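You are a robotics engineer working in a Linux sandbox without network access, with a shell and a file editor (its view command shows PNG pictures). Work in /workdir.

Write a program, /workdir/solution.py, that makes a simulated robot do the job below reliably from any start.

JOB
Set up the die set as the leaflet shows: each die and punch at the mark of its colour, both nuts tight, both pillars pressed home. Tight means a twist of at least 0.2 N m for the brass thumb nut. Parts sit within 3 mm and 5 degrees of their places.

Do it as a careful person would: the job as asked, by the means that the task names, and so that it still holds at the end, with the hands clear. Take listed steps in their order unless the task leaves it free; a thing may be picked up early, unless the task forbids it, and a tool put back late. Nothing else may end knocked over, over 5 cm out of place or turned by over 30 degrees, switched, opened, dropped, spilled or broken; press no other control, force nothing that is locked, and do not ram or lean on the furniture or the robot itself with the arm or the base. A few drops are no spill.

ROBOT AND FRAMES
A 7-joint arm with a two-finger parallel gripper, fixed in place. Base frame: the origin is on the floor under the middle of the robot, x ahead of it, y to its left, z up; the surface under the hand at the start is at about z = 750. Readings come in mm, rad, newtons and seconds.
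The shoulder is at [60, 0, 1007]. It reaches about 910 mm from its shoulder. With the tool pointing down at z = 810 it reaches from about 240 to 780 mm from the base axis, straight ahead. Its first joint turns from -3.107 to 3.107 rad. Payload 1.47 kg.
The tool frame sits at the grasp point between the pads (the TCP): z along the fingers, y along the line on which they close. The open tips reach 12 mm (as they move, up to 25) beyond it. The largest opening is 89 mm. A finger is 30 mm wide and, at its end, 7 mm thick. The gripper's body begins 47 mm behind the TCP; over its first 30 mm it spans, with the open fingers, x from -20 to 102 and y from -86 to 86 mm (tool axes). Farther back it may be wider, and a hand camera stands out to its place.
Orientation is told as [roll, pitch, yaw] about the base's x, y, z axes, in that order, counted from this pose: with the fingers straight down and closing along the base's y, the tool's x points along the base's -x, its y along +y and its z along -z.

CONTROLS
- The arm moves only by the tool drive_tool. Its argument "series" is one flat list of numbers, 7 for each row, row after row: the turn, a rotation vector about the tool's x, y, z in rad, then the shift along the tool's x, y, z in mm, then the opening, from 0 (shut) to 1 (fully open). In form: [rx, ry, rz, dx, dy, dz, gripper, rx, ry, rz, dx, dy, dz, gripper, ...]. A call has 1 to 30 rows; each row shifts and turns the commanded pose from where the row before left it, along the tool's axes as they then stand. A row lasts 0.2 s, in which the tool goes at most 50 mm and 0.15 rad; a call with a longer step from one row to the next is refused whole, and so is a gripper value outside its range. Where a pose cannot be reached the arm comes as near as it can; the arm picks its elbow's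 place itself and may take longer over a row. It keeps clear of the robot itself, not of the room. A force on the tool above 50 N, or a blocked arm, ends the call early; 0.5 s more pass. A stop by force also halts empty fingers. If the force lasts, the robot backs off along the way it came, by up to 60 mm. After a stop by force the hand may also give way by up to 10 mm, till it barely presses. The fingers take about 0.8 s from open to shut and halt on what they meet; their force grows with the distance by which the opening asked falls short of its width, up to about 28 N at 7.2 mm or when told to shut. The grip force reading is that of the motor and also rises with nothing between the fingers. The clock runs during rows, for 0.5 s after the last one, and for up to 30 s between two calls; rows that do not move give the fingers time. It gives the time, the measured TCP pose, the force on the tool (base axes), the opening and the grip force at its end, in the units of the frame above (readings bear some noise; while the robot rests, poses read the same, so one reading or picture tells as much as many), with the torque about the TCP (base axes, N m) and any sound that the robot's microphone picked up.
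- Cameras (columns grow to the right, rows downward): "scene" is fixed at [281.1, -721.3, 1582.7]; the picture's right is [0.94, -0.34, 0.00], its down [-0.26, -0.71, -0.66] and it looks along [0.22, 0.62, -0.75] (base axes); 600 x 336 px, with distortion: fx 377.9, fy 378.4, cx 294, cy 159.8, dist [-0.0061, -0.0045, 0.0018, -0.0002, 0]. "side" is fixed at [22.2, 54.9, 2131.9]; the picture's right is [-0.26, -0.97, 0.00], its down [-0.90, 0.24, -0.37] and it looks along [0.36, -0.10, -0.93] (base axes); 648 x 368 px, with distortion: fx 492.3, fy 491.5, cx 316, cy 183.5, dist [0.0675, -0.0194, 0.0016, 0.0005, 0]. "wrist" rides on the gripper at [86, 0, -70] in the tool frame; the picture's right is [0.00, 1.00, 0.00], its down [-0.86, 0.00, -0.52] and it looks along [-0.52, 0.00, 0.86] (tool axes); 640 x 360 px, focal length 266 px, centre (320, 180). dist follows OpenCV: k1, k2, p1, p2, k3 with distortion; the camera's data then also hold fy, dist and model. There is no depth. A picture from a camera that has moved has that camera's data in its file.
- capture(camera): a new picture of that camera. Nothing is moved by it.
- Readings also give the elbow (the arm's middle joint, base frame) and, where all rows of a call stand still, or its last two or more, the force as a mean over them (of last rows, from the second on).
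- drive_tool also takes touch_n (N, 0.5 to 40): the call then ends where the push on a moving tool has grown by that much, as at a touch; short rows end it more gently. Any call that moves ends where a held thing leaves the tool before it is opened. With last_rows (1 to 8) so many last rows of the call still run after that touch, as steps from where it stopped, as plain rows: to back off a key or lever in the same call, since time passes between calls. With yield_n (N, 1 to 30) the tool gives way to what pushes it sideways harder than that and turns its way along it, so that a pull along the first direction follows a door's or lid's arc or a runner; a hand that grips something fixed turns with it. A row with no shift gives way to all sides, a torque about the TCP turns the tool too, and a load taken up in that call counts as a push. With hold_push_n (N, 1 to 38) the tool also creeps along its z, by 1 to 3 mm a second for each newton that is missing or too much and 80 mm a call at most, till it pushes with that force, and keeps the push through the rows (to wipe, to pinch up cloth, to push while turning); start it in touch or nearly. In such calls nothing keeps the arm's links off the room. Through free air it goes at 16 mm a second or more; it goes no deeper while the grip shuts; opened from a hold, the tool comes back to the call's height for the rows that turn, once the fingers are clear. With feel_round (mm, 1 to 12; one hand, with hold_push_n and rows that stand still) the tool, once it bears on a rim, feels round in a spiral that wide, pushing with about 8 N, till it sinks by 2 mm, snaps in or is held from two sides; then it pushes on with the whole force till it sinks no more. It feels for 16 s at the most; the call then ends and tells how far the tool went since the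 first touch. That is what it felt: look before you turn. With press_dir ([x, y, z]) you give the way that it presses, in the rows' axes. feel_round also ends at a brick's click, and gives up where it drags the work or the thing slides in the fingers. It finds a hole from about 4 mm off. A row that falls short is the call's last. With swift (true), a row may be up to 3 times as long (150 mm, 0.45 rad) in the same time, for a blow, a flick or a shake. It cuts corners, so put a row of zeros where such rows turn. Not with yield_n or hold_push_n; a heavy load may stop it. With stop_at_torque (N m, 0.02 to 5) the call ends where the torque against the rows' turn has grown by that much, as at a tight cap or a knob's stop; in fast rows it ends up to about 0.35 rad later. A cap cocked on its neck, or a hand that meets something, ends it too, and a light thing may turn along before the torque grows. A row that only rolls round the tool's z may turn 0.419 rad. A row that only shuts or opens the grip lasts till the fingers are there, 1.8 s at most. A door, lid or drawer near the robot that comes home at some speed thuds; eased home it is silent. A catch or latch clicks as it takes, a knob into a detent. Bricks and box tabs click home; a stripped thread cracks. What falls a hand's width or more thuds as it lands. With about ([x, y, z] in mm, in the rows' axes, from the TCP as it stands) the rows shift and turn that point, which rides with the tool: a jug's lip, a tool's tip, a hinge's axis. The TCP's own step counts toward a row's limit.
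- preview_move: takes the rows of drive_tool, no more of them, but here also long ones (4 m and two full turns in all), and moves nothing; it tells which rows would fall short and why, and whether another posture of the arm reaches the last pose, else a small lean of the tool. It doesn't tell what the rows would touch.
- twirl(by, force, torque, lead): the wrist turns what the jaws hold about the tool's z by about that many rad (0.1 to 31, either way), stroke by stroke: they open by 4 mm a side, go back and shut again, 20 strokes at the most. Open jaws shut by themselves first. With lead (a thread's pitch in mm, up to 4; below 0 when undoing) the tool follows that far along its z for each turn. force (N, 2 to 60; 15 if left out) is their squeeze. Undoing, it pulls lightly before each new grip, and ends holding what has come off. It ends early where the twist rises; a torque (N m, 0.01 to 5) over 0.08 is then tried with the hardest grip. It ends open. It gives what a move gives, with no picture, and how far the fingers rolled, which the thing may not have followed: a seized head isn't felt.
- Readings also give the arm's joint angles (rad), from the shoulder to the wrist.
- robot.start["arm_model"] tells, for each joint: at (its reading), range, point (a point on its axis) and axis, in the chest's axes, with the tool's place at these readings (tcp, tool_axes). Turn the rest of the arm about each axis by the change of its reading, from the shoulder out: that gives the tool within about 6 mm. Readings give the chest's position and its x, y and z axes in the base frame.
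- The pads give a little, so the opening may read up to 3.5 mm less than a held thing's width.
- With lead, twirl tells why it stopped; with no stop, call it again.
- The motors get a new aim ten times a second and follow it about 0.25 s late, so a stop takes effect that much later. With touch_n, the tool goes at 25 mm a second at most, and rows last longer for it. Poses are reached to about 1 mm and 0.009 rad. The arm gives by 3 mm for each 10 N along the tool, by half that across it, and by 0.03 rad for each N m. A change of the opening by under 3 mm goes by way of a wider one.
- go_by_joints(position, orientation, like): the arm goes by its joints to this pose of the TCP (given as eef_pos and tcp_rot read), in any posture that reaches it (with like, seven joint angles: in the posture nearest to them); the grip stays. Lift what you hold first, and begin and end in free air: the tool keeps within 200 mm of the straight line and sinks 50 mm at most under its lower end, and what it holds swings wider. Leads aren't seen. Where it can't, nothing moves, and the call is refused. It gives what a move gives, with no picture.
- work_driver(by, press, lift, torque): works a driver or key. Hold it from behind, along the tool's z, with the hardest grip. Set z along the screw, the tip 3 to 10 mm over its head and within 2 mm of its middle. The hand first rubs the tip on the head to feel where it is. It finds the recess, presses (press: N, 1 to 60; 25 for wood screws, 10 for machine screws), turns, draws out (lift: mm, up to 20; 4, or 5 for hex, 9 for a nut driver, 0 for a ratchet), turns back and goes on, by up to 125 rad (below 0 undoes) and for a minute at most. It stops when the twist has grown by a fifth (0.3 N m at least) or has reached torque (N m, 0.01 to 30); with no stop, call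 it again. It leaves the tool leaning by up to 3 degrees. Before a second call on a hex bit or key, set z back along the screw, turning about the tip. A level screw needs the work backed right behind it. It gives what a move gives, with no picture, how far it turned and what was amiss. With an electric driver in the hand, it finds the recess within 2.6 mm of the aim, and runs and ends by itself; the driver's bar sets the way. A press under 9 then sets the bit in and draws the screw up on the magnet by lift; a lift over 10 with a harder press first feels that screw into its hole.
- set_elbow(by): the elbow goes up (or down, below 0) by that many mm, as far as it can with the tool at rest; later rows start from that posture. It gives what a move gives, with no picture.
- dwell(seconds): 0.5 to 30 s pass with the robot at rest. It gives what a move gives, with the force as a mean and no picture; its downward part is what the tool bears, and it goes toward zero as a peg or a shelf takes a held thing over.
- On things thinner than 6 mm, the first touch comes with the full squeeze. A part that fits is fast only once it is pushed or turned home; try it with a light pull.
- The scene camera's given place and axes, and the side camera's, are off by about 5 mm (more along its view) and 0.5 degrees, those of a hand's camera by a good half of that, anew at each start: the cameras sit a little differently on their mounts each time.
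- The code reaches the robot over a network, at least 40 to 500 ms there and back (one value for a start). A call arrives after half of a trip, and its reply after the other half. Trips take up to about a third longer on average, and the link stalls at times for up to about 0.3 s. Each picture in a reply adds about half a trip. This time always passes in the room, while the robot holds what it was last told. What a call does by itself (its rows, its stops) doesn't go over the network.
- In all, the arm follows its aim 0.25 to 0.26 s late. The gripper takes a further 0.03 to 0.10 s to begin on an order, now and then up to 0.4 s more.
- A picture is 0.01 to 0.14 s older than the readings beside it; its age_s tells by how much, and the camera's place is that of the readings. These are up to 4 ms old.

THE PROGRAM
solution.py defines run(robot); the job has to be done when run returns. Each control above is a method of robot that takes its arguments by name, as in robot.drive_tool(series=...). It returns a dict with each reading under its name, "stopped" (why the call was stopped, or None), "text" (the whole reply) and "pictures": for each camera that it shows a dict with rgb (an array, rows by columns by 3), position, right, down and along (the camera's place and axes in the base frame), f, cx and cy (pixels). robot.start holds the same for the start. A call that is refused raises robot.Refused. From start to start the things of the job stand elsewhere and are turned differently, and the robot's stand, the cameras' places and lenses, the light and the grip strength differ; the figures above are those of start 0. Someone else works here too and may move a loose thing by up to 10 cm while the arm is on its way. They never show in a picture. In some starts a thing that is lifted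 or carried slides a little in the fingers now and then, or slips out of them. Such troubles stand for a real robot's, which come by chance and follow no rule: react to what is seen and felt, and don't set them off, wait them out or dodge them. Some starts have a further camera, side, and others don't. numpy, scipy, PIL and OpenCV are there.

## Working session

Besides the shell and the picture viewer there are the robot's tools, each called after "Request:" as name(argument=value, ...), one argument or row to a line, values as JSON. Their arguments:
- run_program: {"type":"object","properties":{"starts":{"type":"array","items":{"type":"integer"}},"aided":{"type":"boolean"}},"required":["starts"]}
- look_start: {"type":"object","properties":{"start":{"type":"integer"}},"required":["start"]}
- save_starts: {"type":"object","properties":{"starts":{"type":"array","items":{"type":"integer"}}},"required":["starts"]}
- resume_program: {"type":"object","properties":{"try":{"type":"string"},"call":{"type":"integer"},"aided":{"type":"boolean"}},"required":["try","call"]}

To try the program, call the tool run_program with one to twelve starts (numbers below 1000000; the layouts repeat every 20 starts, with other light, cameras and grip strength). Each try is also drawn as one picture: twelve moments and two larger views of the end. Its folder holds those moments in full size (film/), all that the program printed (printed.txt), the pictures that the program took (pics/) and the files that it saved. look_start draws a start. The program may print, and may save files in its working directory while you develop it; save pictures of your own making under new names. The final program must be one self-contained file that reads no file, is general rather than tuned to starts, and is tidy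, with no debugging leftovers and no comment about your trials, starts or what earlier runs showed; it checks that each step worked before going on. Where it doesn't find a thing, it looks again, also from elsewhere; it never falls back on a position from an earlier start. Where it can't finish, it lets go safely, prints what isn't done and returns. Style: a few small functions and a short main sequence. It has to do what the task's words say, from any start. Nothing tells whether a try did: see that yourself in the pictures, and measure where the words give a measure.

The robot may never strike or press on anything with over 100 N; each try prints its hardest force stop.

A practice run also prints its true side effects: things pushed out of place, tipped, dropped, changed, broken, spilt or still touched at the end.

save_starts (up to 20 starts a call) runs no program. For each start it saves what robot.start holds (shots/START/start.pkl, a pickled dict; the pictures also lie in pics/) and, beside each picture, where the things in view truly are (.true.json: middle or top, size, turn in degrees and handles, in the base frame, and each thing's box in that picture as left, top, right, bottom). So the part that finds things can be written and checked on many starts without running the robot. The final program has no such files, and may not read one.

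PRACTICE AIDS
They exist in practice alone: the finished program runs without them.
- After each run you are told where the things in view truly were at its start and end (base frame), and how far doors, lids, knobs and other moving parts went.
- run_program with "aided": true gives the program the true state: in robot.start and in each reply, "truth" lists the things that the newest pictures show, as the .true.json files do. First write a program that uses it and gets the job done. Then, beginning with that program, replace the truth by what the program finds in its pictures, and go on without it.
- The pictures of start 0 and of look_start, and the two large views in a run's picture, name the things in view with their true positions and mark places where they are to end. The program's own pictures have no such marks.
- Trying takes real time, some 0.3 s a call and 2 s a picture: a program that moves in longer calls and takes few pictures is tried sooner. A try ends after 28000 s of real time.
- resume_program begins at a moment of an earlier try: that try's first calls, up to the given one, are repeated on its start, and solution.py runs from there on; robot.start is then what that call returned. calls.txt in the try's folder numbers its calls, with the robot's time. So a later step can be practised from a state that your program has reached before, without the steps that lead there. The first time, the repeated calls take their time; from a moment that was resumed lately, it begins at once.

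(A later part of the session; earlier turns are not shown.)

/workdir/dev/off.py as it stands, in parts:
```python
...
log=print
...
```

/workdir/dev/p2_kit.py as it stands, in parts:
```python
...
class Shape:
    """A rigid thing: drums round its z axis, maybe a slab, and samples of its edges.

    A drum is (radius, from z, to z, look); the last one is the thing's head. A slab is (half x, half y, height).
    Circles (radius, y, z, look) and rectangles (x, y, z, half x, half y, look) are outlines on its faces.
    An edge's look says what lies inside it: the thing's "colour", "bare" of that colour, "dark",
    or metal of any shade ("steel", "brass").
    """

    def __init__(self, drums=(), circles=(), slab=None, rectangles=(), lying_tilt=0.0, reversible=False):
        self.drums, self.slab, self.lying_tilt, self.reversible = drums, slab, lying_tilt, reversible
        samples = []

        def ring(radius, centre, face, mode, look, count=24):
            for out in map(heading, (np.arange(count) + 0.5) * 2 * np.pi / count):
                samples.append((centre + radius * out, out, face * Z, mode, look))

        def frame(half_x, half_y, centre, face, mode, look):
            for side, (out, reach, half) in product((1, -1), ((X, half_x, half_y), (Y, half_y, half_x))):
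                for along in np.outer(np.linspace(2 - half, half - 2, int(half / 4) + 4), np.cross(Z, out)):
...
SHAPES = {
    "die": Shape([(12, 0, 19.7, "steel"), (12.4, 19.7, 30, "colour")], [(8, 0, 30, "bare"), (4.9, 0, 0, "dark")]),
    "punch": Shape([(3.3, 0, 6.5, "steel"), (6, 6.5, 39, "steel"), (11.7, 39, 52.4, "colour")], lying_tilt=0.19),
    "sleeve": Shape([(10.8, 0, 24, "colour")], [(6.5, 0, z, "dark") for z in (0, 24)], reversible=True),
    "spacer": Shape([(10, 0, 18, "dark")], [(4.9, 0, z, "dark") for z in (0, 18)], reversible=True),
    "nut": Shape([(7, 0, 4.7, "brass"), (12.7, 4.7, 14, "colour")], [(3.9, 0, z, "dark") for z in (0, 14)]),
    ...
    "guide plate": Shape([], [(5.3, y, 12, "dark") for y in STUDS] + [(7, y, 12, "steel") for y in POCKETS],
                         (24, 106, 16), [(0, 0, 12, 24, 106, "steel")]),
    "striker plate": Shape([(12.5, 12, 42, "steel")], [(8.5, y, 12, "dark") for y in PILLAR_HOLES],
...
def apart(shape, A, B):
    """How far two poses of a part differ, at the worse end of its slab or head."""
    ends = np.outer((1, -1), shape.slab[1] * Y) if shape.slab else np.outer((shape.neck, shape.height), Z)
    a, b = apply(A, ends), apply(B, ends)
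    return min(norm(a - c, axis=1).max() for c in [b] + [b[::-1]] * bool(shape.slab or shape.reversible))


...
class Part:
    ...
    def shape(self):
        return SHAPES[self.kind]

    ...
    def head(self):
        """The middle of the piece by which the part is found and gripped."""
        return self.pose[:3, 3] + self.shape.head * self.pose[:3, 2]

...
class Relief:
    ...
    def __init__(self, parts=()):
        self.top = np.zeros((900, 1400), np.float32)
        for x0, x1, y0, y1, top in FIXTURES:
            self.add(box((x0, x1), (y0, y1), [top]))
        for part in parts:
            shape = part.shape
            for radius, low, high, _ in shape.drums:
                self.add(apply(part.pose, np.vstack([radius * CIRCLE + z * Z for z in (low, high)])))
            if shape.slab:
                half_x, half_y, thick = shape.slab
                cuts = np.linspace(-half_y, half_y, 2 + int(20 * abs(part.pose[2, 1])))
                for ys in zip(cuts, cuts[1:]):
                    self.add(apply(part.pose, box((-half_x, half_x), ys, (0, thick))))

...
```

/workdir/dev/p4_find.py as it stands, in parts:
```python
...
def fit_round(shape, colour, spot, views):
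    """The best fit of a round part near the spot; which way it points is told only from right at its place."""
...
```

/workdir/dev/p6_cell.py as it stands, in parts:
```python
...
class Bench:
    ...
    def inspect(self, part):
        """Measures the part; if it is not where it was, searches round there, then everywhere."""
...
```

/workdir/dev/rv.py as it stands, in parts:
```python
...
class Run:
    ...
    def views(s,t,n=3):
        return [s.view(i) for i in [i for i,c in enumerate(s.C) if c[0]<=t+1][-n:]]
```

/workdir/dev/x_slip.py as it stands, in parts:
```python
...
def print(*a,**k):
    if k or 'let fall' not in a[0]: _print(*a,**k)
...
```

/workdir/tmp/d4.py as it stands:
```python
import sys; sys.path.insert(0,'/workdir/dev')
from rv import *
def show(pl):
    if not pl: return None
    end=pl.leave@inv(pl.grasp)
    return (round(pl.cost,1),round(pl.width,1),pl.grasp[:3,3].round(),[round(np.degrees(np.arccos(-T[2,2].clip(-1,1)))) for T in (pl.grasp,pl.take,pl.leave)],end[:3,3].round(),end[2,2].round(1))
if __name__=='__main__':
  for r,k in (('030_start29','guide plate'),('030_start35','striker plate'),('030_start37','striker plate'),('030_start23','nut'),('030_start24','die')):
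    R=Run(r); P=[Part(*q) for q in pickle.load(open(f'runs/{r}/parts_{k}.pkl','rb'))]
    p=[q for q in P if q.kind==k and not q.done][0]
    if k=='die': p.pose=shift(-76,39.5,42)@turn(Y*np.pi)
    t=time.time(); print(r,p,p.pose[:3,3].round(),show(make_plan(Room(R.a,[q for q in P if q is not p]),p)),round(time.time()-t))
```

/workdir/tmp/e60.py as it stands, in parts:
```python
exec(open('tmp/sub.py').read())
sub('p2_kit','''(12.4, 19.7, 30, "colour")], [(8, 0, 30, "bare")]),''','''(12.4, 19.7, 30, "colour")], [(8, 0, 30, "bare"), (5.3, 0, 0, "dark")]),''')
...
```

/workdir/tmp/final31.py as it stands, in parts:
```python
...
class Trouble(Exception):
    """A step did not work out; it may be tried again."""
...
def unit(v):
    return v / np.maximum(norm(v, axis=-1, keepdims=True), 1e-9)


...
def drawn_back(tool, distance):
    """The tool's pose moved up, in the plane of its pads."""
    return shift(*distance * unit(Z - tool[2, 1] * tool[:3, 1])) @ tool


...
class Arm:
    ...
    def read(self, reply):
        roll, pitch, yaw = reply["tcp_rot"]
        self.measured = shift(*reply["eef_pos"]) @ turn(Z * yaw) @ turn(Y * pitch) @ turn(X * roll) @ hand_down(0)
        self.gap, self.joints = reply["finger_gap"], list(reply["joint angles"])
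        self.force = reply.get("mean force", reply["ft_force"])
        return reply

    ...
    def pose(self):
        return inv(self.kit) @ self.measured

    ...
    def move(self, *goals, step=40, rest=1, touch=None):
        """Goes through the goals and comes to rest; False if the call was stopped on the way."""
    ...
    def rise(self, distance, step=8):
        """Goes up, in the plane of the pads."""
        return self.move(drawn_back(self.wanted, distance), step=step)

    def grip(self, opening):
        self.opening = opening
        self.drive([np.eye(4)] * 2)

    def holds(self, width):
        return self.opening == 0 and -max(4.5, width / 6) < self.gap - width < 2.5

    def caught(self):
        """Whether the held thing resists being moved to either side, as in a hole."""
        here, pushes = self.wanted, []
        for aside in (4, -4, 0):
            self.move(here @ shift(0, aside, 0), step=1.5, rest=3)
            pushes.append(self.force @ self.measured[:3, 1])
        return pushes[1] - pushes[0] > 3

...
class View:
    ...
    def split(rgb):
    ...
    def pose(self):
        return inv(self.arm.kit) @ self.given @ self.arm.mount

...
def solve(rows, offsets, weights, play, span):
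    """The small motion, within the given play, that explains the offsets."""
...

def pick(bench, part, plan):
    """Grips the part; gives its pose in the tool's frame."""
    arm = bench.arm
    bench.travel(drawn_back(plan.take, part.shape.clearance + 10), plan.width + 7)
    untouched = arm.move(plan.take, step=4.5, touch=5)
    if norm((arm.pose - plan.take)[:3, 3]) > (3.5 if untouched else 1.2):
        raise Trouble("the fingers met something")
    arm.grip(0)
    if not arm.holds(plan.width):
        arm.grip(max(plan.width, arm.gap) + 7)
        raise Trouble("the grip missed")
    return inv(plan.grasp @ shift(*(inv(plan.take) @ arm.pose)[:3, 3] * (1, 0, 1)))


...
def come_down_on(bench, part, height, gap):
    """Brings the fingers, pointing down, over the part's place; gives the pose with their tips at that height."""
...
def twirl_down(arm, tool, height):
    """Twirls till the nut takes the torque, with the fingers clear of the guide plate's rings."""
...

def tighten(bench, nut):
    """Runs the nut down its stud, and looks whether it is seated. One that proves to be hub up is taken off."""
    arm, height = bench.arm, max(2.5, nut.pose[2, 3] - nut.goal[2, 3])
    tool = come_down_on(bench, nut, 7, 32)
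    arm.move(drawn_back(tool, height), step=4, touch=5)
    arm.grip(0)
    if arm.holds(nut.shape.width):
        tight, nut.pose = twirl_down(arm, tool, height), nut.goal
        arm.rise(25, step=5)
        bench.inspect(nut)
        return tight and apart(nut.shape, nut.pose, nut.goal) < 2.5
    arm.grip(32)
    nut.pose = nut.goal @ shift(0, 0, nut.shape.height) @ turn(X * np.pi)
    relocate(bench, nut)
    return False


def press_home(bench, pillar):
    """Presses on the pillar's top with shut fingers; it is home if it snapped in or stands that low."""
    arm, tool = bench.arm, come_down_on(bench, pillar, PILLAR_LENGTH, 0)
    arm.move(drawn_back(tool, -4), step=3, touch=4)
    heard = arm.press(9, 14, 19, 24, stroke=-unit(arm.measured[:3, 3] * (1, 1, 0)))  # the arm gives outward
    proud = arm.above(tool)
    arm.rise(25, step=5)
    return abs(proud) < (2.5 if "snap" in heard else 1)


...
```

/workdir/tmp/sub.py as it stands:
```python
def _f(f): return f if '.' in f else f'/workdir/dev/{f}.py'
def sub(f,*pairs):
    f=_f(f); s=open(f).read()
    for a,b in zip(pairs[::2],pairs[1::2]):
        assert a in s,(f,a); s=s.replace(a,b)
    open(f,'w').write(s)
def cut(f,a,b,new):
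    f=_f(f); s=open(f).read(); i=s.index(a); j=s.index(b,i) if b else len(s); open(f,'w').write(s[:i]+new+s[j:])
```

```bash
cd /workdir && python3 - <<'E'
exec(open('tmp/sub.py').read())
sub('p2_kit','''    """A rigid thing: drums round its z axis, maybe a slab, and samples of its edges.

    A drum is (radius, from z, to z, look); the last one is the thing's head. A slab is (half x, half y, height).
''','''    """A rigid thing: drums round its z axis, maybe a slab with a ridge on it, and samples of its edges.

    A drum is (radius, from z, to z, look); the last one is the head. Slab and ridge are (half x, half y, height).
''','''slab=None, rectangles=(), lying_tilt=0.0, reversible=False):
        self.drums, self.slab, self.lying_tilt, self.reversible = drums, slab, lying_tilt, reversible
''','''slab=None, rectangles=(), ridge=None, lying_tilt=0.0, reversible=False):
        self.drums, self.slab, self.ridge, self.lying_tilt, self.reversible = drums, slab, ridge, lying_tilt, reversible
''','''(24, 106, 16), [(0, 0, 12, 24, 106, "steel")]),''','''(24, 106, 12), [(0, 0, 12, 24, 106, "steel")], ridge=(24, 70, 16)),''',
'''            if shape.slab:
                half_x, half_y, thick = shape.slab
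''','''            for half_x, half_y, thick in filter(None, (shape.slab, shape.ridge)):
''')
cut('p7_job','def tighten(bench, nut):','def press_home','''def tighten(bench, nut):
    """Runs the nut down its stud, and looks whether it is seated."""
    arm, height = bench.arm, max(2.5, nut.pose[2, 3] - nut.goal[2, 3])
    tool = come_down_on(bench, nut, 7, 32)
    arm.move(drawn_back(tool, height), step=4, touch=5)
    take_hold(arm, nut.shape.width)
    tight, nut.pose = twirl_down(arm, tool, height), nut.goal
    arm.rise(25, step=5)
    bench.inspect(nut)
    return tight and apart(nut.shape, nut.pose, nut.goal) < 2.5


''')
sub('p7_job','''    arm.grip(0)
    if not arm.holds(plan.width):
        arm.grip(max(plan.width, arm.gap) + 7)
        raise Trouble("the grip missed")
''','''    take_hold(arm, plan.width)
''','''def pick(bench, part, plan):''','''def take_hold(arm, width):
    arm.grip(0)
    if not -max(4.5, width / 6) < arm.gap - width < 2.5:
        arm.grip(max(width, arm.gap) + 7)
        raise Trouble("the grip missed")


def pick(bench, part, plan):''')
cut('p1_arm','    def holds(self, width):','    def caught','')
E
grep -n "holds" dev/*.py; python3 tmp/d4.py | sed 's/np.float64//g'
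cat > tmp/d5.py <<'E'
import sys,re,glob; sys.path.insert(0,'/workdir/dev')
from rv import *
off.log=lambda *a:0
out=[]
for d in sorted(glob.glob('runs/02[89]_*')+glob.glob('runs/030_*')+['runs/026_start102','runs/023_start82'])[int(sys.argv[1])::2]:
    r=d[5:]; R=Run(r); last=0; sc=0
    for l in open(d+'/log.txt'):
        if l.startswith('  round'): sc=float(l.split()[-1])
        m=re.match(r'\[(\d+)s p(\d+).*?\] (.*) inspect \[(.*?)\] tilt (\d+)',l)
        if not m: continue
        n=int(m[2])-last; last=int(m[2]); n=4 if n==4 and not r.startswith('030') else 3
        kind=m[3].split()[-1]; t=int(m[1]); p=np.array(m[4].split(),float); tilt=int(m[5])
        if kind not in('nut','die') or tilt<5 and t%(3 if kind=='nut' else 6) and r!='030_start23': continue
        col='yellow' if kind=='nut' else m[3].split()[0]; V=R.views(t,n)
        A=np.array([np.eye(3)-np.outer(v.pose[:3,2],v.pose[:3,2]) for v in V[-3:]]); aim=np.linalg.solve(A.sum(0),sum(a@v.pose[:3,3] for a,v in zip(A,V[-3:])))
        s,T=fit_round(SHAPES[kind],col,aim,V); t2=round(np.degrees(np.arccos(T[2,2].clip(-1,1))))
        out.append((kind,tilt,s-sc))
        if abs(t2-tilt)>4 or norm(T[:3,3]-p)>1 or s<sc-0.06: print(r,t,m[3],p,tilt,sc,'->',(T[:3,3]-p).round(1),t2,round(s,2),flush=True)
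for k in('nut','die'):
    for lo,hi in((0,30),(30,150),(150,181)):
        x=[o[2] for o in out if o[0]==k and lo<=o[1]<hi]
        if x: print(k,lo,len(x),np.round([np.mean(x),min(x)],3))
E
export OMP_NUM_THREADS=1; time (python3 tmp/d5.py 0 > tmp/o1.txt 2>&1 & python3 tmp/d5.py 1 > tmp/o2.txt 2>&1; wait); cat tmp/o1.txt tmp/o2.txt
```

```text
dev/p5_plan.py:134:    """Where the tool takes a part and where it leaves it, how it holds it, and how deep the part goes in."""
030_start29 guide plate [-105.  -20.   25.] ((12.0), (49.5), array([ -5., -16.,  24.]), [14, 17, 14], array([ 0.,  0., 54.]), (1.0)) 1
030_start35 striker plate [ 89. -75.  12.] ((5.0), 25.0, array([ 3.,  0., 47.]), [10, 10, 10], array([ -0.,  -0., 104.]), (1.0)) 1
030_start37 striker plate [-116.  -16.   25.] ((7.0), 25.0, array([ 5., -3., 46.]), [20, 17, 20], array([  0.,   0., 104.]), (1.0)) 0
030_start23 nut [ 0. 88. 80.] None 2
030_start24 green die [-76.  40.  42.] ((14.5), 24, array([ -0., -20.,  -2.]), [120, 60, 30], array([-120.,  155.,   25.]), (0.0)) 12
023_start82 264 red die [ 0.1 53.6 17.6] 0 0.81 -> [-63.   -2.   13.5] 90 0.26
023_start82 282 yellow die [-219.9  145.     0. ] 0 0.88 -> [-25.7 -10.2   7.8] 19 0.01
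023_start82 703 nut [ -42.9 -433.2   14.2] 180 0.89 -> [-37.8  33.1  -1.3] 90 0.09
023_start82 761 nut [ -99.9 -296.8   24.9] 90 0.83 -> [-42.2  20.4   0. ] 90 0.06
023_start82 849 nut [-100.8 -309.6   13.4] 0 0.88 -> [-35.7  12.2  11.5] 90 0.06
023_start82 1092 nut [  0.2 -87.9  67.1] 0 0.71 -> [-40.5   5.4   0.7] 0 0
023_start82 1164 nut [ 0.1 88.1 74.2] 0 0.94 -> [-39.5  -6.7   9.6] 0 0
028_start110 153 blue die [-200.3  304.3   12.6] 90 0.72 -> [-34.8  -5.1   0. ] 90 0.08
028_start110 201 blue die [-122.9  255.2   24.6] 90 0.84 -> [ -8.  -23.6   0. ] 90 0.09
028_start110 270 red die [-134.8  309.9   12. ] 0 0.93 -> [-33.7 -20.2   0.2] 0 0.06
028_start110 444 green die [  0.1 -17.8  17.8] 0 0.72 -> [-62.9   1.8  13.5] 90 0.27
028_start112 192 green die [-208.3  329.    11.1] 90 0.64 -> [-30.5 -11.4   1.5] 90 0.07
028_start112 252 green die [-271.1  281.1    0. ] 0 0.66 -> [-0.1 13.7 12.6] 90 0.16
028_start112 348 red die [-135.1  309.7   12. ] 0 0.89 -> [ 3.   8.9 12.6] 90 0.13
028_start112 762 nut [ -14.7 -298.    12.2] 0 0.86 -> [-36.5  10.2  12.7] 90 0.06
028_start114 194 yellow die [-127.6  215.1   24.6] 90 0.79 -> [-4.5  2.3  8.4] 110 0.31
028_start114 378 blue die [-109.  266.   12.] 0 0.9 -> [-14.1  -7.8  30.2] 180 0.16
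028_start116 336 blue die [  0.  -54.3  17.3] 0 0.79 -> [-63.1   1.9  12.5] 87 0.27
028_start116 714 nut [ -62.5 -345.8   12.2] 0 0.93 -> [-24.7  20.5  12.7] 90 0.06
028_start116 927 nut [ 0.  88.  66.3] 0 0.85 -> [-36.2  -2.3   7.5] 0 0
028_start118 133 green die [-214.5  358.4   12.6] 90 0.74 -> [-24.1 -11.5   0. ] 90 0.08
028_start118 192 green die [-269.2  329.8   -1.3] 0 0.78 -> [-27.3 -12.2   1.6] 0 0.06
028_start118 246 red die [-134.8  310.    12. ] 0 0.9 -> [-35.7 -18.7  30.2] 180 0.12
028_start118 390 blue die [  0.2 -54.   17.4] 0 0.81 -> [-63.2   2.3  12.9] 90 0.27
028_start118 1452 nut [ -12.  -371.9   13.2] 0 0.91 -> [-22.   28.7  11.7] 90 0.06
028_start118 1704 nut [ -0.  -88.2  66.7] 0 0.83 -> [-37.8   3.6   0.8] 0 0
028_start126 156 yellow die [-209.6  119.9   10.6] 90 0.79 -> [-33.1 -10.4   2. ] 90 0.07
028_start126 202 yellow die [-270.3  185.7   11.2] 90 0.8 -> [-12.4 -15.7   1.4] 90 0.09
028_start126 265 blue die [-205.7  231.2   11.1] 90 0.75 -> [-36.2  -7.7   1.5] 90 0.08
028_start126 309 blue die [-248.4  344.7   10.8] 90 0.72 -> [ -8.6 -32.5   1.8] 90 0.07
028_start126 372 red die [-130.7  289.1   11. ] 0 0.87 -> [-35.3   8.4  13.6] 90 0.13
028_start126 414 red die [ 0.4 54.3 16.6] 0 0.81 -> [-63.1  -2.   13.5] 90 0.26
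028_start126 735 nut [   3.5 -343.9   12.2] 0 0.61 -> [-65.1  33.7  11.4] 131 0.54
028_start126 1020 nut [ -55.3 -311.8   12.2] 0 0.92 -> [-23.9  19.2  12.7] 90 0.07
028_start126 1248 nut [ -0.2 -88.   66. ] 0 0.75 -> [-34.4   6.5   1.7] 0 0
029_start132 175 green die [-208.3  329.    11.4] 90 0.74 -> [-30.5  -8.9   1.2] 90 0.11
029_start132 232 green die [-248.9  114.    12.5] 93 0.72 -> [-10.5   3.4   0.1] 90 0.12
029_start132 522 blue die [ -0.  -54.1  17.2] 0 0.8 -> [-63.8   0.8  13.4] 90 0.27
029_start132 975 nut [-0.  88.  73.6] 0 0.65 -> [-36.5  -3.4   1.3] 0 0
029_start132 1212 nut [  0.3 -87.7  74.3] 0 0.75 -> [-36.4   6.3   1.5] 0 0
029_start132 1386 nut [  0.  -87.7  66.5] 0 0.72 -> [-36.3   7.7  -0.2] 0 0
029_start136 204 red die [-134.9  310.1   12. ] 0 0.9 -> [-31.3 -31.8  17. ] 100 0.06
029_start136 342 green die [-211.7  328.1    0. ] 0 0.79 -> [-27.1 -22.   10. ] 0 0
029_start136 456 green die [-244.3  382.4    0. ] 0 0.8 -> [ -9.3 -17.9   4.3] 0 0.07
029_start136 1059 nut [ -17.2 -374.8   12.2] 0 0.92 -> [-45.2  29.3   0.1] 0 0.85
029_start136 1287 nut [ 0.2 88.1 67.1] 0 0.84 -> [-36.2  -3.9   8. ] 0 0
029_start136 1542 nut [  0.1 -87.9  66.9] 0 0.64 -> [-35.4   6.7   1.3] 0 0
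029_start139 204 red die [-0.3 53.7 17.8] 0 0.79 -> [-62.7  -2.2  12.8] 90 0.26
029_start139 318 green die [  0.1 -18.4  17.4] 0 0.69 -> [-62.8  -0.3  13.1] 90 0.28
029_start139 858 nut [  0.1 -88.   74. ] 0 0.88 -> [-39.    6.3   3.1] 0 0
029_start141 140 yellow die [-205.5  189.8   12.6] 90 0.8 -> [-31.3  -9.5   0. ] 90 0.11
029_start141 192 yellow die [-120.4  214.7   24.6] 90 0.78 -> [ -4.7 -37.4   0. ] 90 0.08
029_start141 246 yellow die [-0.1 18.1 17.9] 0 0.81 -> [-62.   -0.9  22.1] 90 0.29
029_start141 306 red die [-0.1 54.1 18.1] 0 0.8 -> [-63.7  -1.2  13.4] 90 0.29
029_start141 858 nut [ 0.3 88.1 67.2] 0 0.71 -> [-37.7 -10.7  -0. ] 0 0
029_start141 1083 nut [  0.1 -88.   67.5] 0 0.8 -> [-38.6   0.9  -1.1] 0 0
029_start145 157 blue die [-215.7  269.5   12.6] 90 0.76 -> [-31.7  -8.9   0. ] 90 0.11
029_start145 205 blue die [-140.9  253.8   24.6] 90 0.81 -> [-15.3 -10.2   0. ] 90 0.1
029_start145 336 red die [-70.1 230.7  12. ] 0 0.89 -> [-34.3 -13.7  10. ] 0 0
029_start145 510 yellow die [ 0.3 18.  17.3] 0 0.82 -> [-63.5   1.7  13.6] 90 0.29
029_start145 1392 nut [  -1.9 -392.8   12.2] 0 0.94 -> [-23.8  23.1  12.7] 90 0.06
030_start23 194 red die [-98.9 294.1  12. ] 0 0.88 -> [-35.6 -13.9  10.6] 0 0
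030_start23 239 red die [ 0.5 53.7 17.4] 0 0.76 -> [-63.8   3.   13.7] 90 0.27
030_start23 256 yellow die [-189.9  157.1   12. ] 0 0.86 -> [-38.4  -4.7   9.9] 0 0
030_start23 298 yellow die [ 0.4 18.4 17.1] 0 0.79 -> [-64.2   1.4  14.4] 90 0.27
030_start23 317 green die [-100.1  420.8    0. ] 0 0.72 -> [-12.2 -26.4  24.6] 90 0.1
030_start23 401 green die [-91.8 436.2   0. ] 0 0.67 -> [-39.4 -23.3  30.2] 180 0.1
030_start23 417 green die [-91.8 436.1   0. ] 0 0.66 -> [-15.6 -12.8  12.6] 90 0.1
030_start23 471 green die [-89.3 433.5   0. ] 0 0.67 -> [ -7.7 -10.4  24.6] 90 0.13
030_start23 488 green die [-89.4 433.5   0. ] 0 0.69 -> [-7.8 -5.4 12.6] 90 0.12
030_start23 533 green die [  0.2 -17.8  17.1] 0 0.67 -> [-62.6   0.4  24.7] 90 0.29
030_start23 551 blue die [-128.   228.9   12. ] 0 0.84 -> [-29.8  -5.7   4.4] 6 0.01
030_start23 634 blue die [-127.8  229.6   12. ] 0 0.84 -> [-37.2 -10.5   9. ] 0 0
030_start23 651 blue die [-127.7  229.5   12. ] 0 0.84 -> [-36.8  -9.4  10.1] 0 0
030_start23 693 blue die [ -0.4 -54.4  17.4] 0 0.76 -> [-61.9   1.4  23. ] 90 0.29
030_start23 1232 nut [ -54.9 -368.8   12.2] 0 0.92 -> [-22.5  20.9  12.7] 90 0.06
030_start23 1302 nut [ -78.4 -355.1   26.2] 180 0.83 -> [-28.8  15.2  -1.3] 90 0.06
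030_start23 1318 nut [ -78.3 -355.    12.2] 0 0.83 -> [-48.2   5.8  12.7] 90 0.12
030_start23 1359 nut [-0.4 88.1 62.7] 0 0.58 -> [-39.7   2.    7.5] 0 0
030_start23 1394 nut [-0.1 88.3 61.4] 0 0.74 -> [-38.4   0.   10.3] 0 0
030_start23 1472 nut [ 0.  88.5 61.8] 0 0.62 -> [-39.5   1.5   1.1] 0 0
030_start23 1509 nut [ -37.6 -316.9   13.3] 0 0.9 -> [-24.2   8.8  11.6] 90 0.06
030_start23 1526 nut [ -37.9 -316.9   12.2] 0 0.91 -> [-24.3   9.4  12.7] 90 0.06
030_start23 1563 nut [  0.2 -88.   73.9] 0 0.89 -> [-36.7  12.9   2. ] 0 0
030_start23 1737 nut [  0.2 -88.   66.6] 0 0.77 -> [-36.4  12.    4.2] 0 0
030_start23 1749 nut [ 0.1 88.2 61.4] 0 0.62 -> [-39.    1.6   4.1] 0 0
030_start23 1785 nut [ 0.1 88.1 61.7] 0 0.75 -> [-39.1   0.8   8.9] 0 0
030_start23 1797 nut [ 0.1 88.1 80.4] 180 0.67 -> [-38.9   2.5 -17.9] 0 0
030_start23 1818 nut [ 0.3 87.9 61.7] 0 0.62 -> [-38.3   2.7   1.3] 0 0
030_start23 1831 nut [ 0.3 87.9 61.9] 0 0.63 -> [-39.2   1.6   1.8] 0 0
030_start26 159 yellow die [-209.5  119.8   12.6] 90 0.81 -> [-43.7  13.6   3.6] 89 0.01
030_start26 248 yellow die [-264.2  183.8   12.6] 90 0.84 -> [-11.8  -6.7   0. ] 90 0.12
030_start26 266 yellow die [-264.1  184.    12.6] 90 0.84 -> [-13.1 -15.8   0. ] 90 0.12
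030_start26 495 blue die [-205.9  231.4   12.6] 90 0.79 -> [-32.9  -8.8   0. ] 90 0.11
030_start26 600 blue die [-244.9  339.6   12.6] 90 0.74 -> [-12.7 -28.9   0. ] 90 0.11
030_start26 694 blue die [-244.9  339.5   12.6] 90 0.74 -> [-12.5 -29.5   0. ] 90 0.11
030_start33 162 red die [-135.1  309.9   12. ] 0 0.92 -> [-32.6 -18.5   8.6] 0 0
030_start33 913 nut [  -1.5 -410.1    3.6] 22 0.9 -> [-32.8   0.9  21.3] 90 0.1
030_start33 988 nut [   0.6 -407.3    5. ] 36 0.91 -> [-30.   12.5  18.2] 90 0.1
030_start33 1003 nut [   0.4 -407.3    5. ] 35 0.91 -> [-27.9  21.8  -2.8] 0 0
030_start33 1059 nut [ 0.1 87.9 74.4] 0 0.9 -> [-36.7  -1.7   0.3] 0 0
030_start33 1251 nut [ -54.6 -312.    13.8] 0 0.88 -> [-26.1   9.8  11.1] 90 0.06
030_start33 1581 nut [  0.1 -88.1  67.5] 0 0.83 -> [-35.4   9.3   0.8] 0 0
030_start37 642 yellow die [-102.4  234.9   12. ] 0 0.82 -> [-31.4 -17.3   8.9] 0 0
030_start37 684 yellow die [-0.1 18.  18.1] 0 0.82 -> [-62.6  -1.8  13.6] 90 0.28
030_start37 1044 blue die [-79.6 117.2  24.6] 90 0.8 -> [-11.1  -8.1   0. ] 90 0.11
030_start37 1124 blue die [-79.7 117.1  24.6] 90 0.82 -> [-10.9 -14.7   0. ] 90 0.11
030_start37 1218 blue die [  0.4 -54.1  18. ] 0 0.79 -> [-62.8   1.8  13.5] 90 0.28
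030_start37 1606 nut [   6.6 -405.2    6. ] 48 0.88 -> [-32.3  -3.2  18.9] 90 0.1
030_start37 1677 nut [ -32.3 -295.8   13.7] 0 0.8 -> [ -6.2 -14.   11.2] 90 0.29
030_start37 1908 nut [  0.4 -88.1  67. ] 0 0.82 -> [-36.9   3.8  -0.3] 0 0
030_start37 1926 nut [ -59.7 -311.1   13.5] 0 0.88 -> [-5.   0.6  1.5] 28 0.71
030_start37 2061 nut [ 0.2 88.1 74.4] 0 0.8 -> [-35.5  -6.8   1.4] 0 0
030_start39 344 yellow die [-56.9  71.7  24.6] 90 0.77 -> [-67.6   0.9  25. ] 180 0.12
030_start39 424 yellow die [-56.9  71.4  24.6] 90 0.79 -> [-60.8   0.5  26.7] 180 0.12
030_start39 471 yellow die [-109.3    4.8   24.6] 90 0.81 -> [-33.5 -21.2 -12.4] 0 0.06
030_start39 1158 nut [ -67.8 -265.    13.3] 0 0.92 -> [-43.6  18.2  18.5] 102 0.01
030_start39 1455 nut [-0.1 88.  66.8] 0 0.83 -> [-36.3  -5.1   7.1] 0 0
030_start39 1677 nut [  0.1 -87.9  67.1] 0 0.72 -> [-36.2   6.8  -0.6] 0 0
nut 0 45 [-0.7 -0.9]
nut 30 4 [-0.8 -0.9]
nut 150 3 [-0.7 -0.8]
die 0 41 [-0.6 -0.9]
die 30 27 [-0.6 -0.8]
026_start102 192 red die [-0.5 54.2 17.5] 0 0.84 -> [-63.   -1.   14.1] 90 0.26
026_start102 252 yellow die [ 0.4 17.9 17.9] 0 0.84 -> [-63.9   0.9  12.3] 88 0.28
026_start102 270 green die [-180.8  372.9   12. ] 0 0.88 -> [-15.1 -41.2  30.2] 180 0.13
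026_start102 649 nut [ -42.9 -433.2   14.2] 180 0.69 -> [-28.5  35.9   7.5] 90 0.08
026_start102 702 nut [-102.9 -296.7   24.9] 90 0.86 -> [-16.8  27.1   0. ] 90 0.06
026_start102 753 nut [  0.1 -88.1  74.2] 0 0.9 -> [-36.1   5.5   1.2] 0 0
026_start102 930 nut [ -31.  -312.    13.1] 0 0.89 -> [-22.7  20.1  11.8] 90 0.06
028_start111 150 yellow die [-211.4  165.4   12.6] 90 0.82 -> [-35.8  -1.5   0. ] 90 0.07
028_start111 198 yellow die [-119.8  275.6   24.6] 90 0.8 -> [-3.9 -0.1 -1.4] 93 0.43
028_start111 645 nut [ -10.1 -287.8   12.2] 0 0.78 -> [-8.8  4.5  6.1] 61 0.51
028_start111 861 nut [-0.1 88.  66.2] 0 0.84 -> [-35.5   2.9   3. ] 0 0
028_start113 162 red die [-134.8  310.1   12. ] 0 0.9 -> [-39.6  -8.2  30.2] 180 0.14
028_start113 210 red die [ 0.3 54.6 17.6] 0 0.78 -> [-63.2   0.3  13.6] 90 0.28
028_start113 657 nut [ -55.1 -311.9   12.2] 0 0.93 -> [-12.3  10.6  12.7] 90 0.08
028_start113 705 nut [-0.1 87.9 73.8] 0 0.93 -> [-37.    0.3   6.6] 0 0
028_start113 966 nut [ 0.2 88.1 66.6] 0 0.83 -> [-36.3  -0.8   7. ] 0 0
028_start113 984 nut [  -2.3 -410.1    2.8] 22 0.88 -> [-29.9   2.   22.1] 90 0.1
028_start113 1218 nut [  0.  -87.9  66.6] 0 0.65 -> [-36.3  11.4   0.2] 0 0
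028_start115 159 yellow die [-211.2  176.3   12.6] 90 0.81 -> [-35.4   0.7   0. ] 90 0.07
028_start115 209 yellow die [-122.5  215.9   24.6] 90 0.81 -> [-3.4  2.4 10.5] 104 0.14
028_start115 287 green die [-211.9  344.3   12.6] 90 0.74 -> [-33.  -8.   0.] 90 0.07
028_start115 337 green die [-120.6  254.3   24.6] 90 0.81 -> [-4.4  1.2  0. ] 90 0.21
028_start115 867 nut [ 0.1 88.2 74.3] 0 0.91 -> [-38.5   2.    2.9] 0 0
028_start115 1062 nut [ -43.9 -392.8   13.3] 0 0.73 -> [-34.1  16.5  11.6] 90 0.06
028_start117 869 nut [   6.5 -405.     5.1] 47 0.83 -> [-36.1  -3.2  19.8] 90 0.1
028_start117 1098 nut [  0.3 -87.8  66.9] 0 0.64 -> [-35.4   3.1   0.8] 0 0
028_start119 819 nut [ -0.  -88.2  73.6] 0 0.83 -> [-36.1   6.3   0.2] 0 0
028_start119 981 nut [ -0.1 -87.9  66.5] 0 0.84 -> [-36.4   6.3   0.6] 0 0
029_start130 210 blue die [-200.2  304.2   12.6] 90 0.67 -> [-31.4  -8.9   0. ] 90 0.12
029_start130 262 blue die [-120.9  225.9   24.6] 90 0.79 -> [-43.2 -18.2  17.6] 180 0.11
029_start130 330 red die [-134.9  310.1   12. ] 0 0.86 -> [-34.  -10.4  30.2] 180 0.14
029_start130 1191 nut [ -62.6 -391.9   12.2] 0 0.74 -> [-19.2  24.7  12.7] 90 0.06
029_start130 1500 nut [  0.3 -88.   66.8] 0 0.77 -> [-36.    8.4   1.1] 0 0
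029_start134 143 yellow die [-213.5  199.7   12.6] 90 0.84 -> [-30.6 -10.8   0. ] 90 0.11
029_start134 198 yellow die [-133.   214.4   24.6] 90 0.8 -> [-12.4 -15.8   0. ] 90 0.1
029_start134 270 red die [-146.9  320.1   12. ] 0 0.92 -> [-34.2 -27.6  30.2] 180 0.17
029_start134 390 blue die [-108.9  266.2   12. ] 0 0.89 -> [-29.2 -14.6   4.4] 0 0.03
029_start134 432 blue die [  0.3 -54.3  18.1] 0 0.82 -> [-63.5   1.6  13.4] 90 0.27
029_start134 735 nut [ -65.2 -247.1   13.2] 0 0.88 -> [-47.8  26.1  -0.9] 0 0.12
029_start134 1158 nut [ 0.2 88.1 67.1] 0 0.76 -> [-36.6  -4.7   1.8] 0 0
029_start134 1176 nut [ -38.1 -364.9   13.1] 0 0.91 -> [-36.6  18.7  11.8] 90 0.06
029_start134 1212 nut [  0.1 -88.   74.4] 0 0.91 -> [-36.8   6.6   2.5] 0 0
029_start138 146 green die [-214.2  358.3   12.6] 90 0.77 -> [-30.4 -11.1   0. ] 90 0.11
029_start138 210 green die [-269.3  329.6    0. ] 0 0.81 -> [-7.5 -8.  12.6] 90 0.12
029_start138 1011 nut [  0.1 -88.1  74.4] 0 0.77 -> [-36.9   7.    2.8] 0 0
029_start140 176 green die [-216.9  345.8   12.6] 90 0.75 -> [-31.4  -9.2   0. ] 90 0.12
029_start140 229 green die [-120.1  345.2   24.6] 90 0.81 -> [-12.4 -26.4   0. ] 90 0.08
029_start140 294 green die [ -1.8 -17.4  27.4] 10 0.72 -> [-61.2  -1.    3.6] 90 0.28
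029_start140 360 green die [ 14.5 -25.5  49. ] 90 0.75 -> [-14.9  -6.9  15.2] 180 0.12
029_start140 446 green die [ 14.4 -25.4  48.8] 90 0.76 -> [18.  -9.  -1.1] 90 0.12
029_start140 496 green die [-120.4  315.6   24.6] 90 0.84 -> [10.6  4.9  0. ] 90 0.17
029_start140 612 red die [ 0.4 53.9 18.1] 0 0.8 -> [-63.3   0.8  13.4] 90 0.28
029_start140 630 yellow die [-174.1  170.1   12. ] 0 0.86 -> [-19.1 -46.6  12.6] 90 0.08
029_start140 672 yellow die [ 0.5 17.8 18. ] 0 0.84 -> [-63.2  -1.4  13.5] 90 0.28
029_start140 690 blue die [-118.   253.9   12. ] 0 0.89 -> [-35.8  -8.6   9.7] 0 0
029_start140 1200 nut [ 0.1 87.9 74.5] 0 0.86 -> [-37.2   5.2   2.2] 0 0
029_start142 276 yellow die [-219.9  145.1    0. ] 0 0.86 -> [-32.3 -13.7  11.8] 0 0
029_start142 432 yellow die [-293.7  175.     0. ] 0 0.86 -> [-31.6 -18.8   7.2] 0 0
029_start142 498 yellow die [-70.8  55.3  12. ] 0 0.81 -> [-35.5 -26.6  12.6] 90 0.11
029_start142 1178 nut [ -42.5 -433.    14.2] 180 0.68 -> [-31.6  34.2  -1.9] 0 0.09
029_start142 1232 nut [ -97.9 -297.    24.9] 90 0.83 -> [-43.4  25.2   6.8] 102 0.01
029_start142 1278 nut [  0.3 -88.   74.2] 0 0.9 -> [-36.    4.8   2.3] 0 0
029_start142 1464 nut [ -30.6 -311.7   13.7] 0 0.78 -> [-39.6   6.4  11.2] 90 0.06
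029_start142 1716 nut [ 0.2 88.1 67. ] 0 0.72 -> [-37.4  -5.    1.8] 0 0
029_start147 217 green die [-118.2  411.7   12.6] 90 0.75 -> [-2.5  3.7  0. ] 90 0.18
029_start147 267 green die [-124.8  145.1   24.6] 90 0.83 -> [-24.5  15.4 -12.4] 0 0.07
029_start147 360 green die [-121.2  138.4   12. ] 0 0.86 -> [-33.8 -12.8   8.5] 0 0
029_start147 652 blue die [-213.8  274.1   12.6] 90 0.72 -> [-31.   -9.1   0. ] 90 0.1
029_start147 698 blue die [-120.4  174.7   24.6] 90 0.83 -> [-26.4 -31.6 -12.4] 0 0.06
029_start147 1436 nut [ -65.1 -408.2   12.9] 90 0.84 -> [-29.8  -1.6  12. ] 90 0.1
029_start147 1481 nut [ -99.7 -283.    24.9] 90 0.81 -> [-16.8  -9.8   0. ] 90 0.14
029_start147 1713 nut [  11.2 -355.8   12.2] 0 0.68 -> [-16.4   2.1  12.7] 90 0.1
029_start147 1752 nut [  0.1 -88.2  73.9] 0 0.9 -> [-35.8   3.7  -0.6] 0 0
029_start147 1935 nut [ -0.2 -88.1  66.4] 0 0.84 -> [-35.6   3.8   2.5] 0 0
030_start24 192 red die [-80.  325.1  12. ] 0 0.91 -> [-33.9 -13.7   9.3] 0 0
030_start24 240 red die [ 0.  54.6 18.3] 0 0.83 -> [-63.5  -1.8  13.2] 90 0.28
030_start24 468 green die [-172.8  369.3   12. ] 0 0.89 -> [-8.  -4.6 12.6] 90 0.14
030_start28 486 yellow die [-107.8  184.    12. ] 0 0.8 -> [-36.2 -10.8   8.1] 0 0
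030_start28 782 green die [-93.1 400.7  14.2] 97 0.65 -> [-5.8 14.9 10.4] 90 0.12
030_start28 806 green die [-93.7 400.6  13.9] 97 0.66 -> [-3.7 -0.5 10.1] 99 0.16
030_start28 870 green die [-126.3  341.6   23. ] 90 0.77 -> [-11.5 -50.4  13.2] 105 0.15
030_start28 966 green die [-120.5  328.2   10.9] 0 0.8 -> [-29.4 -17.9   8.1] 32 0.06
030_start28 1038 blue die [-134.9  254.9   12. ] 0 0.8 -> [-31.4  12.8  18.3] 93 0.05
030_start28 1923 nut [  19.1 -431.5   14.2] 180 0.83 -> [-25.4  23.5  10.7] 90 0.09
030_start28 1945 nut [  19.  -431.9   11.7] 180 0.82 -> [-40.   32.1   1.2] 90 0.09
030_start28 1975 nut [  19.  -431.7   12.1] 180 0.82 -> [-27.4  22.8  12.8] 90 0.1
030_start28 1996 nut [  18.6 -431.8   11.3] 180 0.82 -> [-30.3  23.4 -19.4] 0 0
030_start28 2485 nut [  19.  -431.4   14.2] 180 0.84 -> [-32.   23.1  10.7] 90 0.1
030_start28 2518 nut [  19.1 -431.7   14.2] 180 0.82 -> [-41.   25.4  -1.3] 90 0.07
030_start28 2637 nut [  18.9 -431.6   14.2] 180 0.82 -> [-33.   21.6  10.7] 90 0.11
030_start28 2703 nut [-248.8 -305.1   11.6] 90 0.85 -> [-28.2  32.5   0.6] 0 0
030_start28 2766 nut [-0.1 88.1 72.9] 0 0.9 -> [-35.3  -4.   11.6] 0 0
030_start31 151 yellow die [-211.   165.5   12.6] 90 0.83 -> [-32.5  -7.    0. ] 90 0.11
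030_start31 235 yellow die [-220.6  165.5   12.6] 90 0.84 -> [-31.3 -10.6   0. ] 90 0.11
030_start31 253 yellow die [-220.5  165.3   12.6] 90 0.84 -> [-32.7  -9.3   0. ] 90 0.09
030_start31 303 yellow die [-120.1  275.5   24.6] 90 0.8 -> [-17.9 -16.4   0. ] 90 0.09
030_start31 420 red die [ 0.4 54.3 18. ] 0 0.82 -> [-63.2   1.4  13.5] 90 0.26
030_start31 510 green die [ -4.5 -21.9  33.2] 44 0.79 -> [-58.6   5.1  -2.6] 90 0.28
030_start31 591 green die [ -4.6 -21.9  33.3] 44 0.81 -> [-58.5   4.6  -2.6] 90 0.27
030_start31 1300 nut [ -76.5 -406.7   12.9] 90 0.82 -> [-30.5  -1.9  12. ] 90 0.1
030_start31 1314 nut [ -76.2 -406.6   12.9] 90 0.82 -> [-29.6  -1.8  12. ] 90 0.1
030_start31 1360 nut [ -96.5 -282.6   24.9] 90 0.82 -> [-29.3   1.1   0. ] 90 0.06
030_start31 1428 nut [  37.9 -160.8   24.9] 90 0.82 -> [-11.6  19.1   9.1] 90 0.1
030_start31 1442 nut [  38.  -160.9   24.9] 90 0.85 -> [-12.1  18.8   8.5] 90 0.1
030_start31 1487 nut [ -99.6 -272.3   24.9] 90 0.81 -> [-35.5   1.    5.3] 103 0.01
030_start31 1542 nut [ 0.3 88.  74.4] 0 0.92 -> [-36.3  -1.5   6.1] 0 0
030_start31 2013 nut [  0.4 -88.   67.2] 0 0.83 -> [-35.1   9.5   1. ] 0 0
030_start35 184 yellow die [-210.9  176.6   12.6] 90 0.82 -> [-51.9  -6.2  11.7] 119 0.44
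030_start35 237 yellow die [-119.2  214.8   24.6] 90 0.81 -> [-10.3 -50.5   0. ] 90 0.24
030_start35 318 green die [-211.7  344.6   12.6] 90 0.73 -> [-31.3 -10.1   0. ] 90 0.11
030_start35 430 green die [-212.3  343.8   12.6] 90 0.73 -> [-31.2  -9.4   0. ] 90 0.11
030_start35 452 green die [-212.4  343.6   12.6] 90 0.73 -> [-31.6  -9.2   0. ] 90 0.11
030_start35 516 green die [-120.8  255.7   24.6] 90 0.81 -> [-10.6 -25.8   0. ] 90 0.11
030_start35 594 red die [-134.7  310.2   12. ] 0 0.92 -> [-29.9 -18.2  63.1] 180 0.03
030_start35 669 red die [-130.8  284.3   24.6] 90 0.81 -> [-61.9  -4.6 -12.4] 0 0.08
030_start35 763 red die [-130.8  284.2   24.6] 90 0.81 -> [-61.7  -4.2 -12.4] 0 0.08
030_start35 942 blue die [ -0.  -54.   17.5] 0 0.8 -> [-63.3   1.3  13.8] 90 0.24
030_start35 1611 nut [-0. 88. 74.] 0 0.78 -> [-37.5   3.9   1.9] 0 0
030_start35 1698 nut [ 0.2 88.1 74. ] 0 0.77 -> [-38.4   3.9   0.6] 0 0
030_start35 1938 nut [  0.  -88.   74.1] 0 0.9 -> [-34.6  13.8   3.7] 0 0
030_start38 191 green die [-214.8  358.    11.3] 90 0.69 -> [-31.4  -9.6   1.3] 90 0.11
030_start38 318 red die [-135.2  309.8   12. ] 0 0.87 -> [-31.6 -18.   30.2] 180 0.12
030_start38 384 red die [-93.  366.5  11.4] 0 0.86 -> [-17.6 -10.2   0.8] 0 0.11
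030_start38 396 red die [-93.2 366.5  12. ] 0 0.86 -> [10.   5.5 12.6] 90 0.15
030_start38 1170 nut [-1.1 25.2 68. ] 41 0.76 -> [-47.8  -7.  -38.5] 90 0.34
030_start38 1251 nut [-1.1 25.2 67.8] 41 0.76 -> [-47.7  -7.5 -38.3] 90 0.34
030_start38 1476 nut [ 0.  88.2 66.4] 0 0.79 -> [-33.6  -6.5   4.8] 0 0
030_start38 1494 nut [ -11.7 -371.7   12.2] 0 0.9 -> [-20.6  13.8  12.7] 90 0.06
nut 0 36 [-0.8 -0.9]
nut 30 14 [-0.7 -0.8]
nut 150 9 [-0.7 -0.8]
die 0 31 [-0.7 -0.9]
die 30 38 [-0.6 -0.8]
real	2m47.383s
user	5m13.605s
sys	0m0.390s
```

```bash
cd /workdir
python3 - <<'E'
exec(open('tmp/sub.py').read())
sub('tmp/d5.py','np.outer(v.pose[:3,2],v.pose[:3,2]) for v in V[-3:]','np.outer(u,u) for v in V[-3:] for u in [unit(v.pose[:3,2]-0.1855*v.pose[:3,1])]')
E
export OMP_NUM_THREADS=1; (python3 tmp/d5.py 0 > tmp/o1.txt 2>&1 & python3 tmp/d5.py 1 > tmp/o2.txt 2>&1; wait); wc -l tmp/o?.txt; tail -n 25 tmp/o1.txt; tail -n 16 tmp/o2.txt
```

```text
  22 tmp/o1.txt
  24 tmp/o2.txt
  46 total
028_start112 252 green die [-271.1  281.1    0. ] 0 0.66 -> [-0.1  0.4 -1.8] 0 0.65
028_start126 202 yellow die [-270.3  185.7   11.2] 90 0.8 -> [ 0.1  0.1 -1.1] 88 0.79
029_start132 232 green die [-248.9  114.    12.5] 93 0.72 -> [-0.3  0.3 -1.5] 90 0.71
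029_start132 1212 nut [  0.3 -87.7  74.3] 0 0.75 -> [-0.5 -0.2 -1. ] 0 0.77
029_start136 456 green die [-244.3  382.4    0. ] 0 0.8 -> [-0.3 -0.2 -1.3] 0 0.78
029_start145 157 blue die [-215.7  269.5   12.6] 90 0.76 -> [-0.9 -0.2 -2.5] 90 0.76
030_start23 1318 nut [ -78.3 -355.    12.2] 0 0.83 -> [-0.3 -0.1 14. ] 180 0.84
030_start23 1359 nut [-0.4 88.1 62.7] 0 0.58 -> [-0.2  0.  17.9] 180 0.57
030_start23 1394 nut [-0.1 88.3 61.4] 0 0.74 -> [-6.2  5.3  4.8] 57 0.71
030_start23 1472 nut [ 0.  88.5 61.8] 0 0.62 -> [-0.3  0.3 18.8] 180 0.56
030_start23 1509 nut [ -37.6 -316.9   13.3] 0 0.9 -> [-0.4  0.2 -1.1] 0 0.91
030_start23 1526 nut [ -37.9 -316.9   12.2] 0 0.91 -> [0.  0.2 1.8] 0 0.9
030_start23 1749 nut [ 0.1 88.2 61.4] 0 0.62 -> [-0.3  0.1 18.9] 180 0.56
030_start23 1785 nut [ 0.1 88.1 61.7] 0 0.75 -> [-5.7  5.4  4.4] 57 0.72
030_start23 1818 nut [ 0.3 87.9 61.7] 0 0.62 -> [-0.3  0.1 18.6] 180 0.56
030_start23 1831 nut [ 0.3 87.9 61.9] 0 0.63 -> [-0.4  0.3 18.3] 180 0.57
030_start39 1158 nut [ -67.8 -265.    13.3] 0 0.92 -> [-0.3 -0.1 -1.1] 0 0.91
nut 0 45 [ 0.  -0.1]
nut 30 4 [-0. -0.]
nut 150 3 [-0. -0.]
die 0 41 [-0. -0.]
die 30 27 [-0. -0.]
029_start142 1278 nut [  0.3 -88.   74.2] 0 0.9 -> [-0.6 -0.1 -0.9] 0 0.89
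029_start147 217 green die [-118.2  411.7   12.6] 90 0.75 -> [-0.1 -0.1 -1.1] 90 0.75
030_start28 782 green die [-93.1 400.7  14.2] 97 0.65 -> [-1.5  1.2 -3.6] 92 0.68
030_start28 806 green die [-93.7 400.6  13.9] 97 0.66 -> [-1.1  1.4 -4.3] 90 0.67
030_start28 1945 nut [  19.  -431.9   11.7] 180 0.82 -> [-0.3  0.6  2.6] 180 0.81
030_start28 1975 nut [  19.  -431.7   12.1] 180 0.82 -> [-0.6  0.5 -0.7] 177 0.79
030_start28 1996 nut [  18.6 -431.8   11.3] 180 0.82 -> [-0.   0.5  2.9] 180 0.83
030_start28 2485 nut [  19.  -431.4   14.2] 180 0.84 -> [-0.3  0.2 -1.9] 180 0.83
030_start28 2703 nut [-248.8 -305.1   11.6] 90 0.85 -> [-0.6  0.6 -0.8] 90 0.86
030_start31 510 green die [ -4.5 -21.9  33.2] 44 0.79 -> [-0.2  0.2 -1. ] 44 0.8
030_start38 1476 nut [ 0.  88.2 66.4] 0 0.79 -> [-1.9  1.6 -0.8] 12 0.79
nut 0 36 [ 0. -0.]
nut 30 14 [ 0. -0.]
nut 150 9 [ 0. -0.]
die 0 31 [-0. -0.]
die 30 38 [ 0. -0.]
```

```bash
cd /workdir && python3 - <<'E'
exec(open('tmp/sub.py').read())
sub('tmp/d5.py','out=[]\n','''out=[]; O={'__name__':'__main__'}; exec(''.join(open(f).read() for f in sorted(glob.glob('tmp/dev_bak31/p[0-9]*.py'))),O)
''','''        out.append((kind,tilt,s-sc))
''','''        sc,T0=O['fit_round'](O['SHAPES'][kind],col,aim,V); p=T0[:3,3].round(1); tilt=round(np.degrees(np.arccos(T0[2,2].clip(-1,1)))); sc=round(sc,3)
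        out.append((kind,tilt,100*(s-sc)))
''',"tilt<5 and t%(3 if kind=='nut' else 6) and r!='030_start23'","tilt<5 and t%(3 if kind=='nut' else 18) or r=='030_start23'")
E
export OMP_NUM_THREADS=1; (python3 tmp/d5.py 0 > tmp/o1.txt 2>&1 & python3 tmp/d5.py 1 > tmp/o2.txt 2>&1; wait); tail -n 14 tmp/o1.txt; tail -n 14 tmp/o2.txt
```

```text
028_start112 192 green die [-207.  330.   16.] 101 0.647 -> [-1.4 -0.8 -5.1] 90 0.64
028_start112 252 green die [-271.2  281.8    0. ] 0 0.654 -> [-0.  -0.3 -1.8] 0 0.65
nut 0 32 [-0. -0.]
nut 30 4 [ 0. -0.]
nut 150 1 [0. 0.]
die 0 9 [-0.5 -1.4]
die 30 27 [-0.2 -1.7]
028_start111 198 yellow die [-119.8  275.7   24.6] 90 0.772 -> [ 0.   0.1 -1.1] 90 0.76
029_start142 432 yellow die [-294.   174.6    0. ] 0 0.851 -> [-0.3 -0.1 -1.2] 0 0.84
030_start28 782 green die [-92.7 400.6  15.4] 101 0.697 -> [-1.9  1.3 -4.8] 92 0.68
030_start28 806 green die [-93.1 400.6  15. ] 101 0.69 -> [-1.7  1.4 -5.4] 90 0.67
030_start28 1975 nut [  18.6 -431.1   14.2] 180 0.83 -> [-0.2 -0.1 -2.8] 177 0.79
030_start28 2485 nut [  18.6 -431.2   14.2] 180 0.859 -> [ 0.1 -0.  -1.9] 180 0.83
nut 0 36 [ 0. -0.]
nut 30 14 [ 0.1 -0. ]
nut 150 9 [-1.  -4.5]
die 0 14 [-0.5 -1.5]
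die 30 38 [-0.3 -1.8]
```

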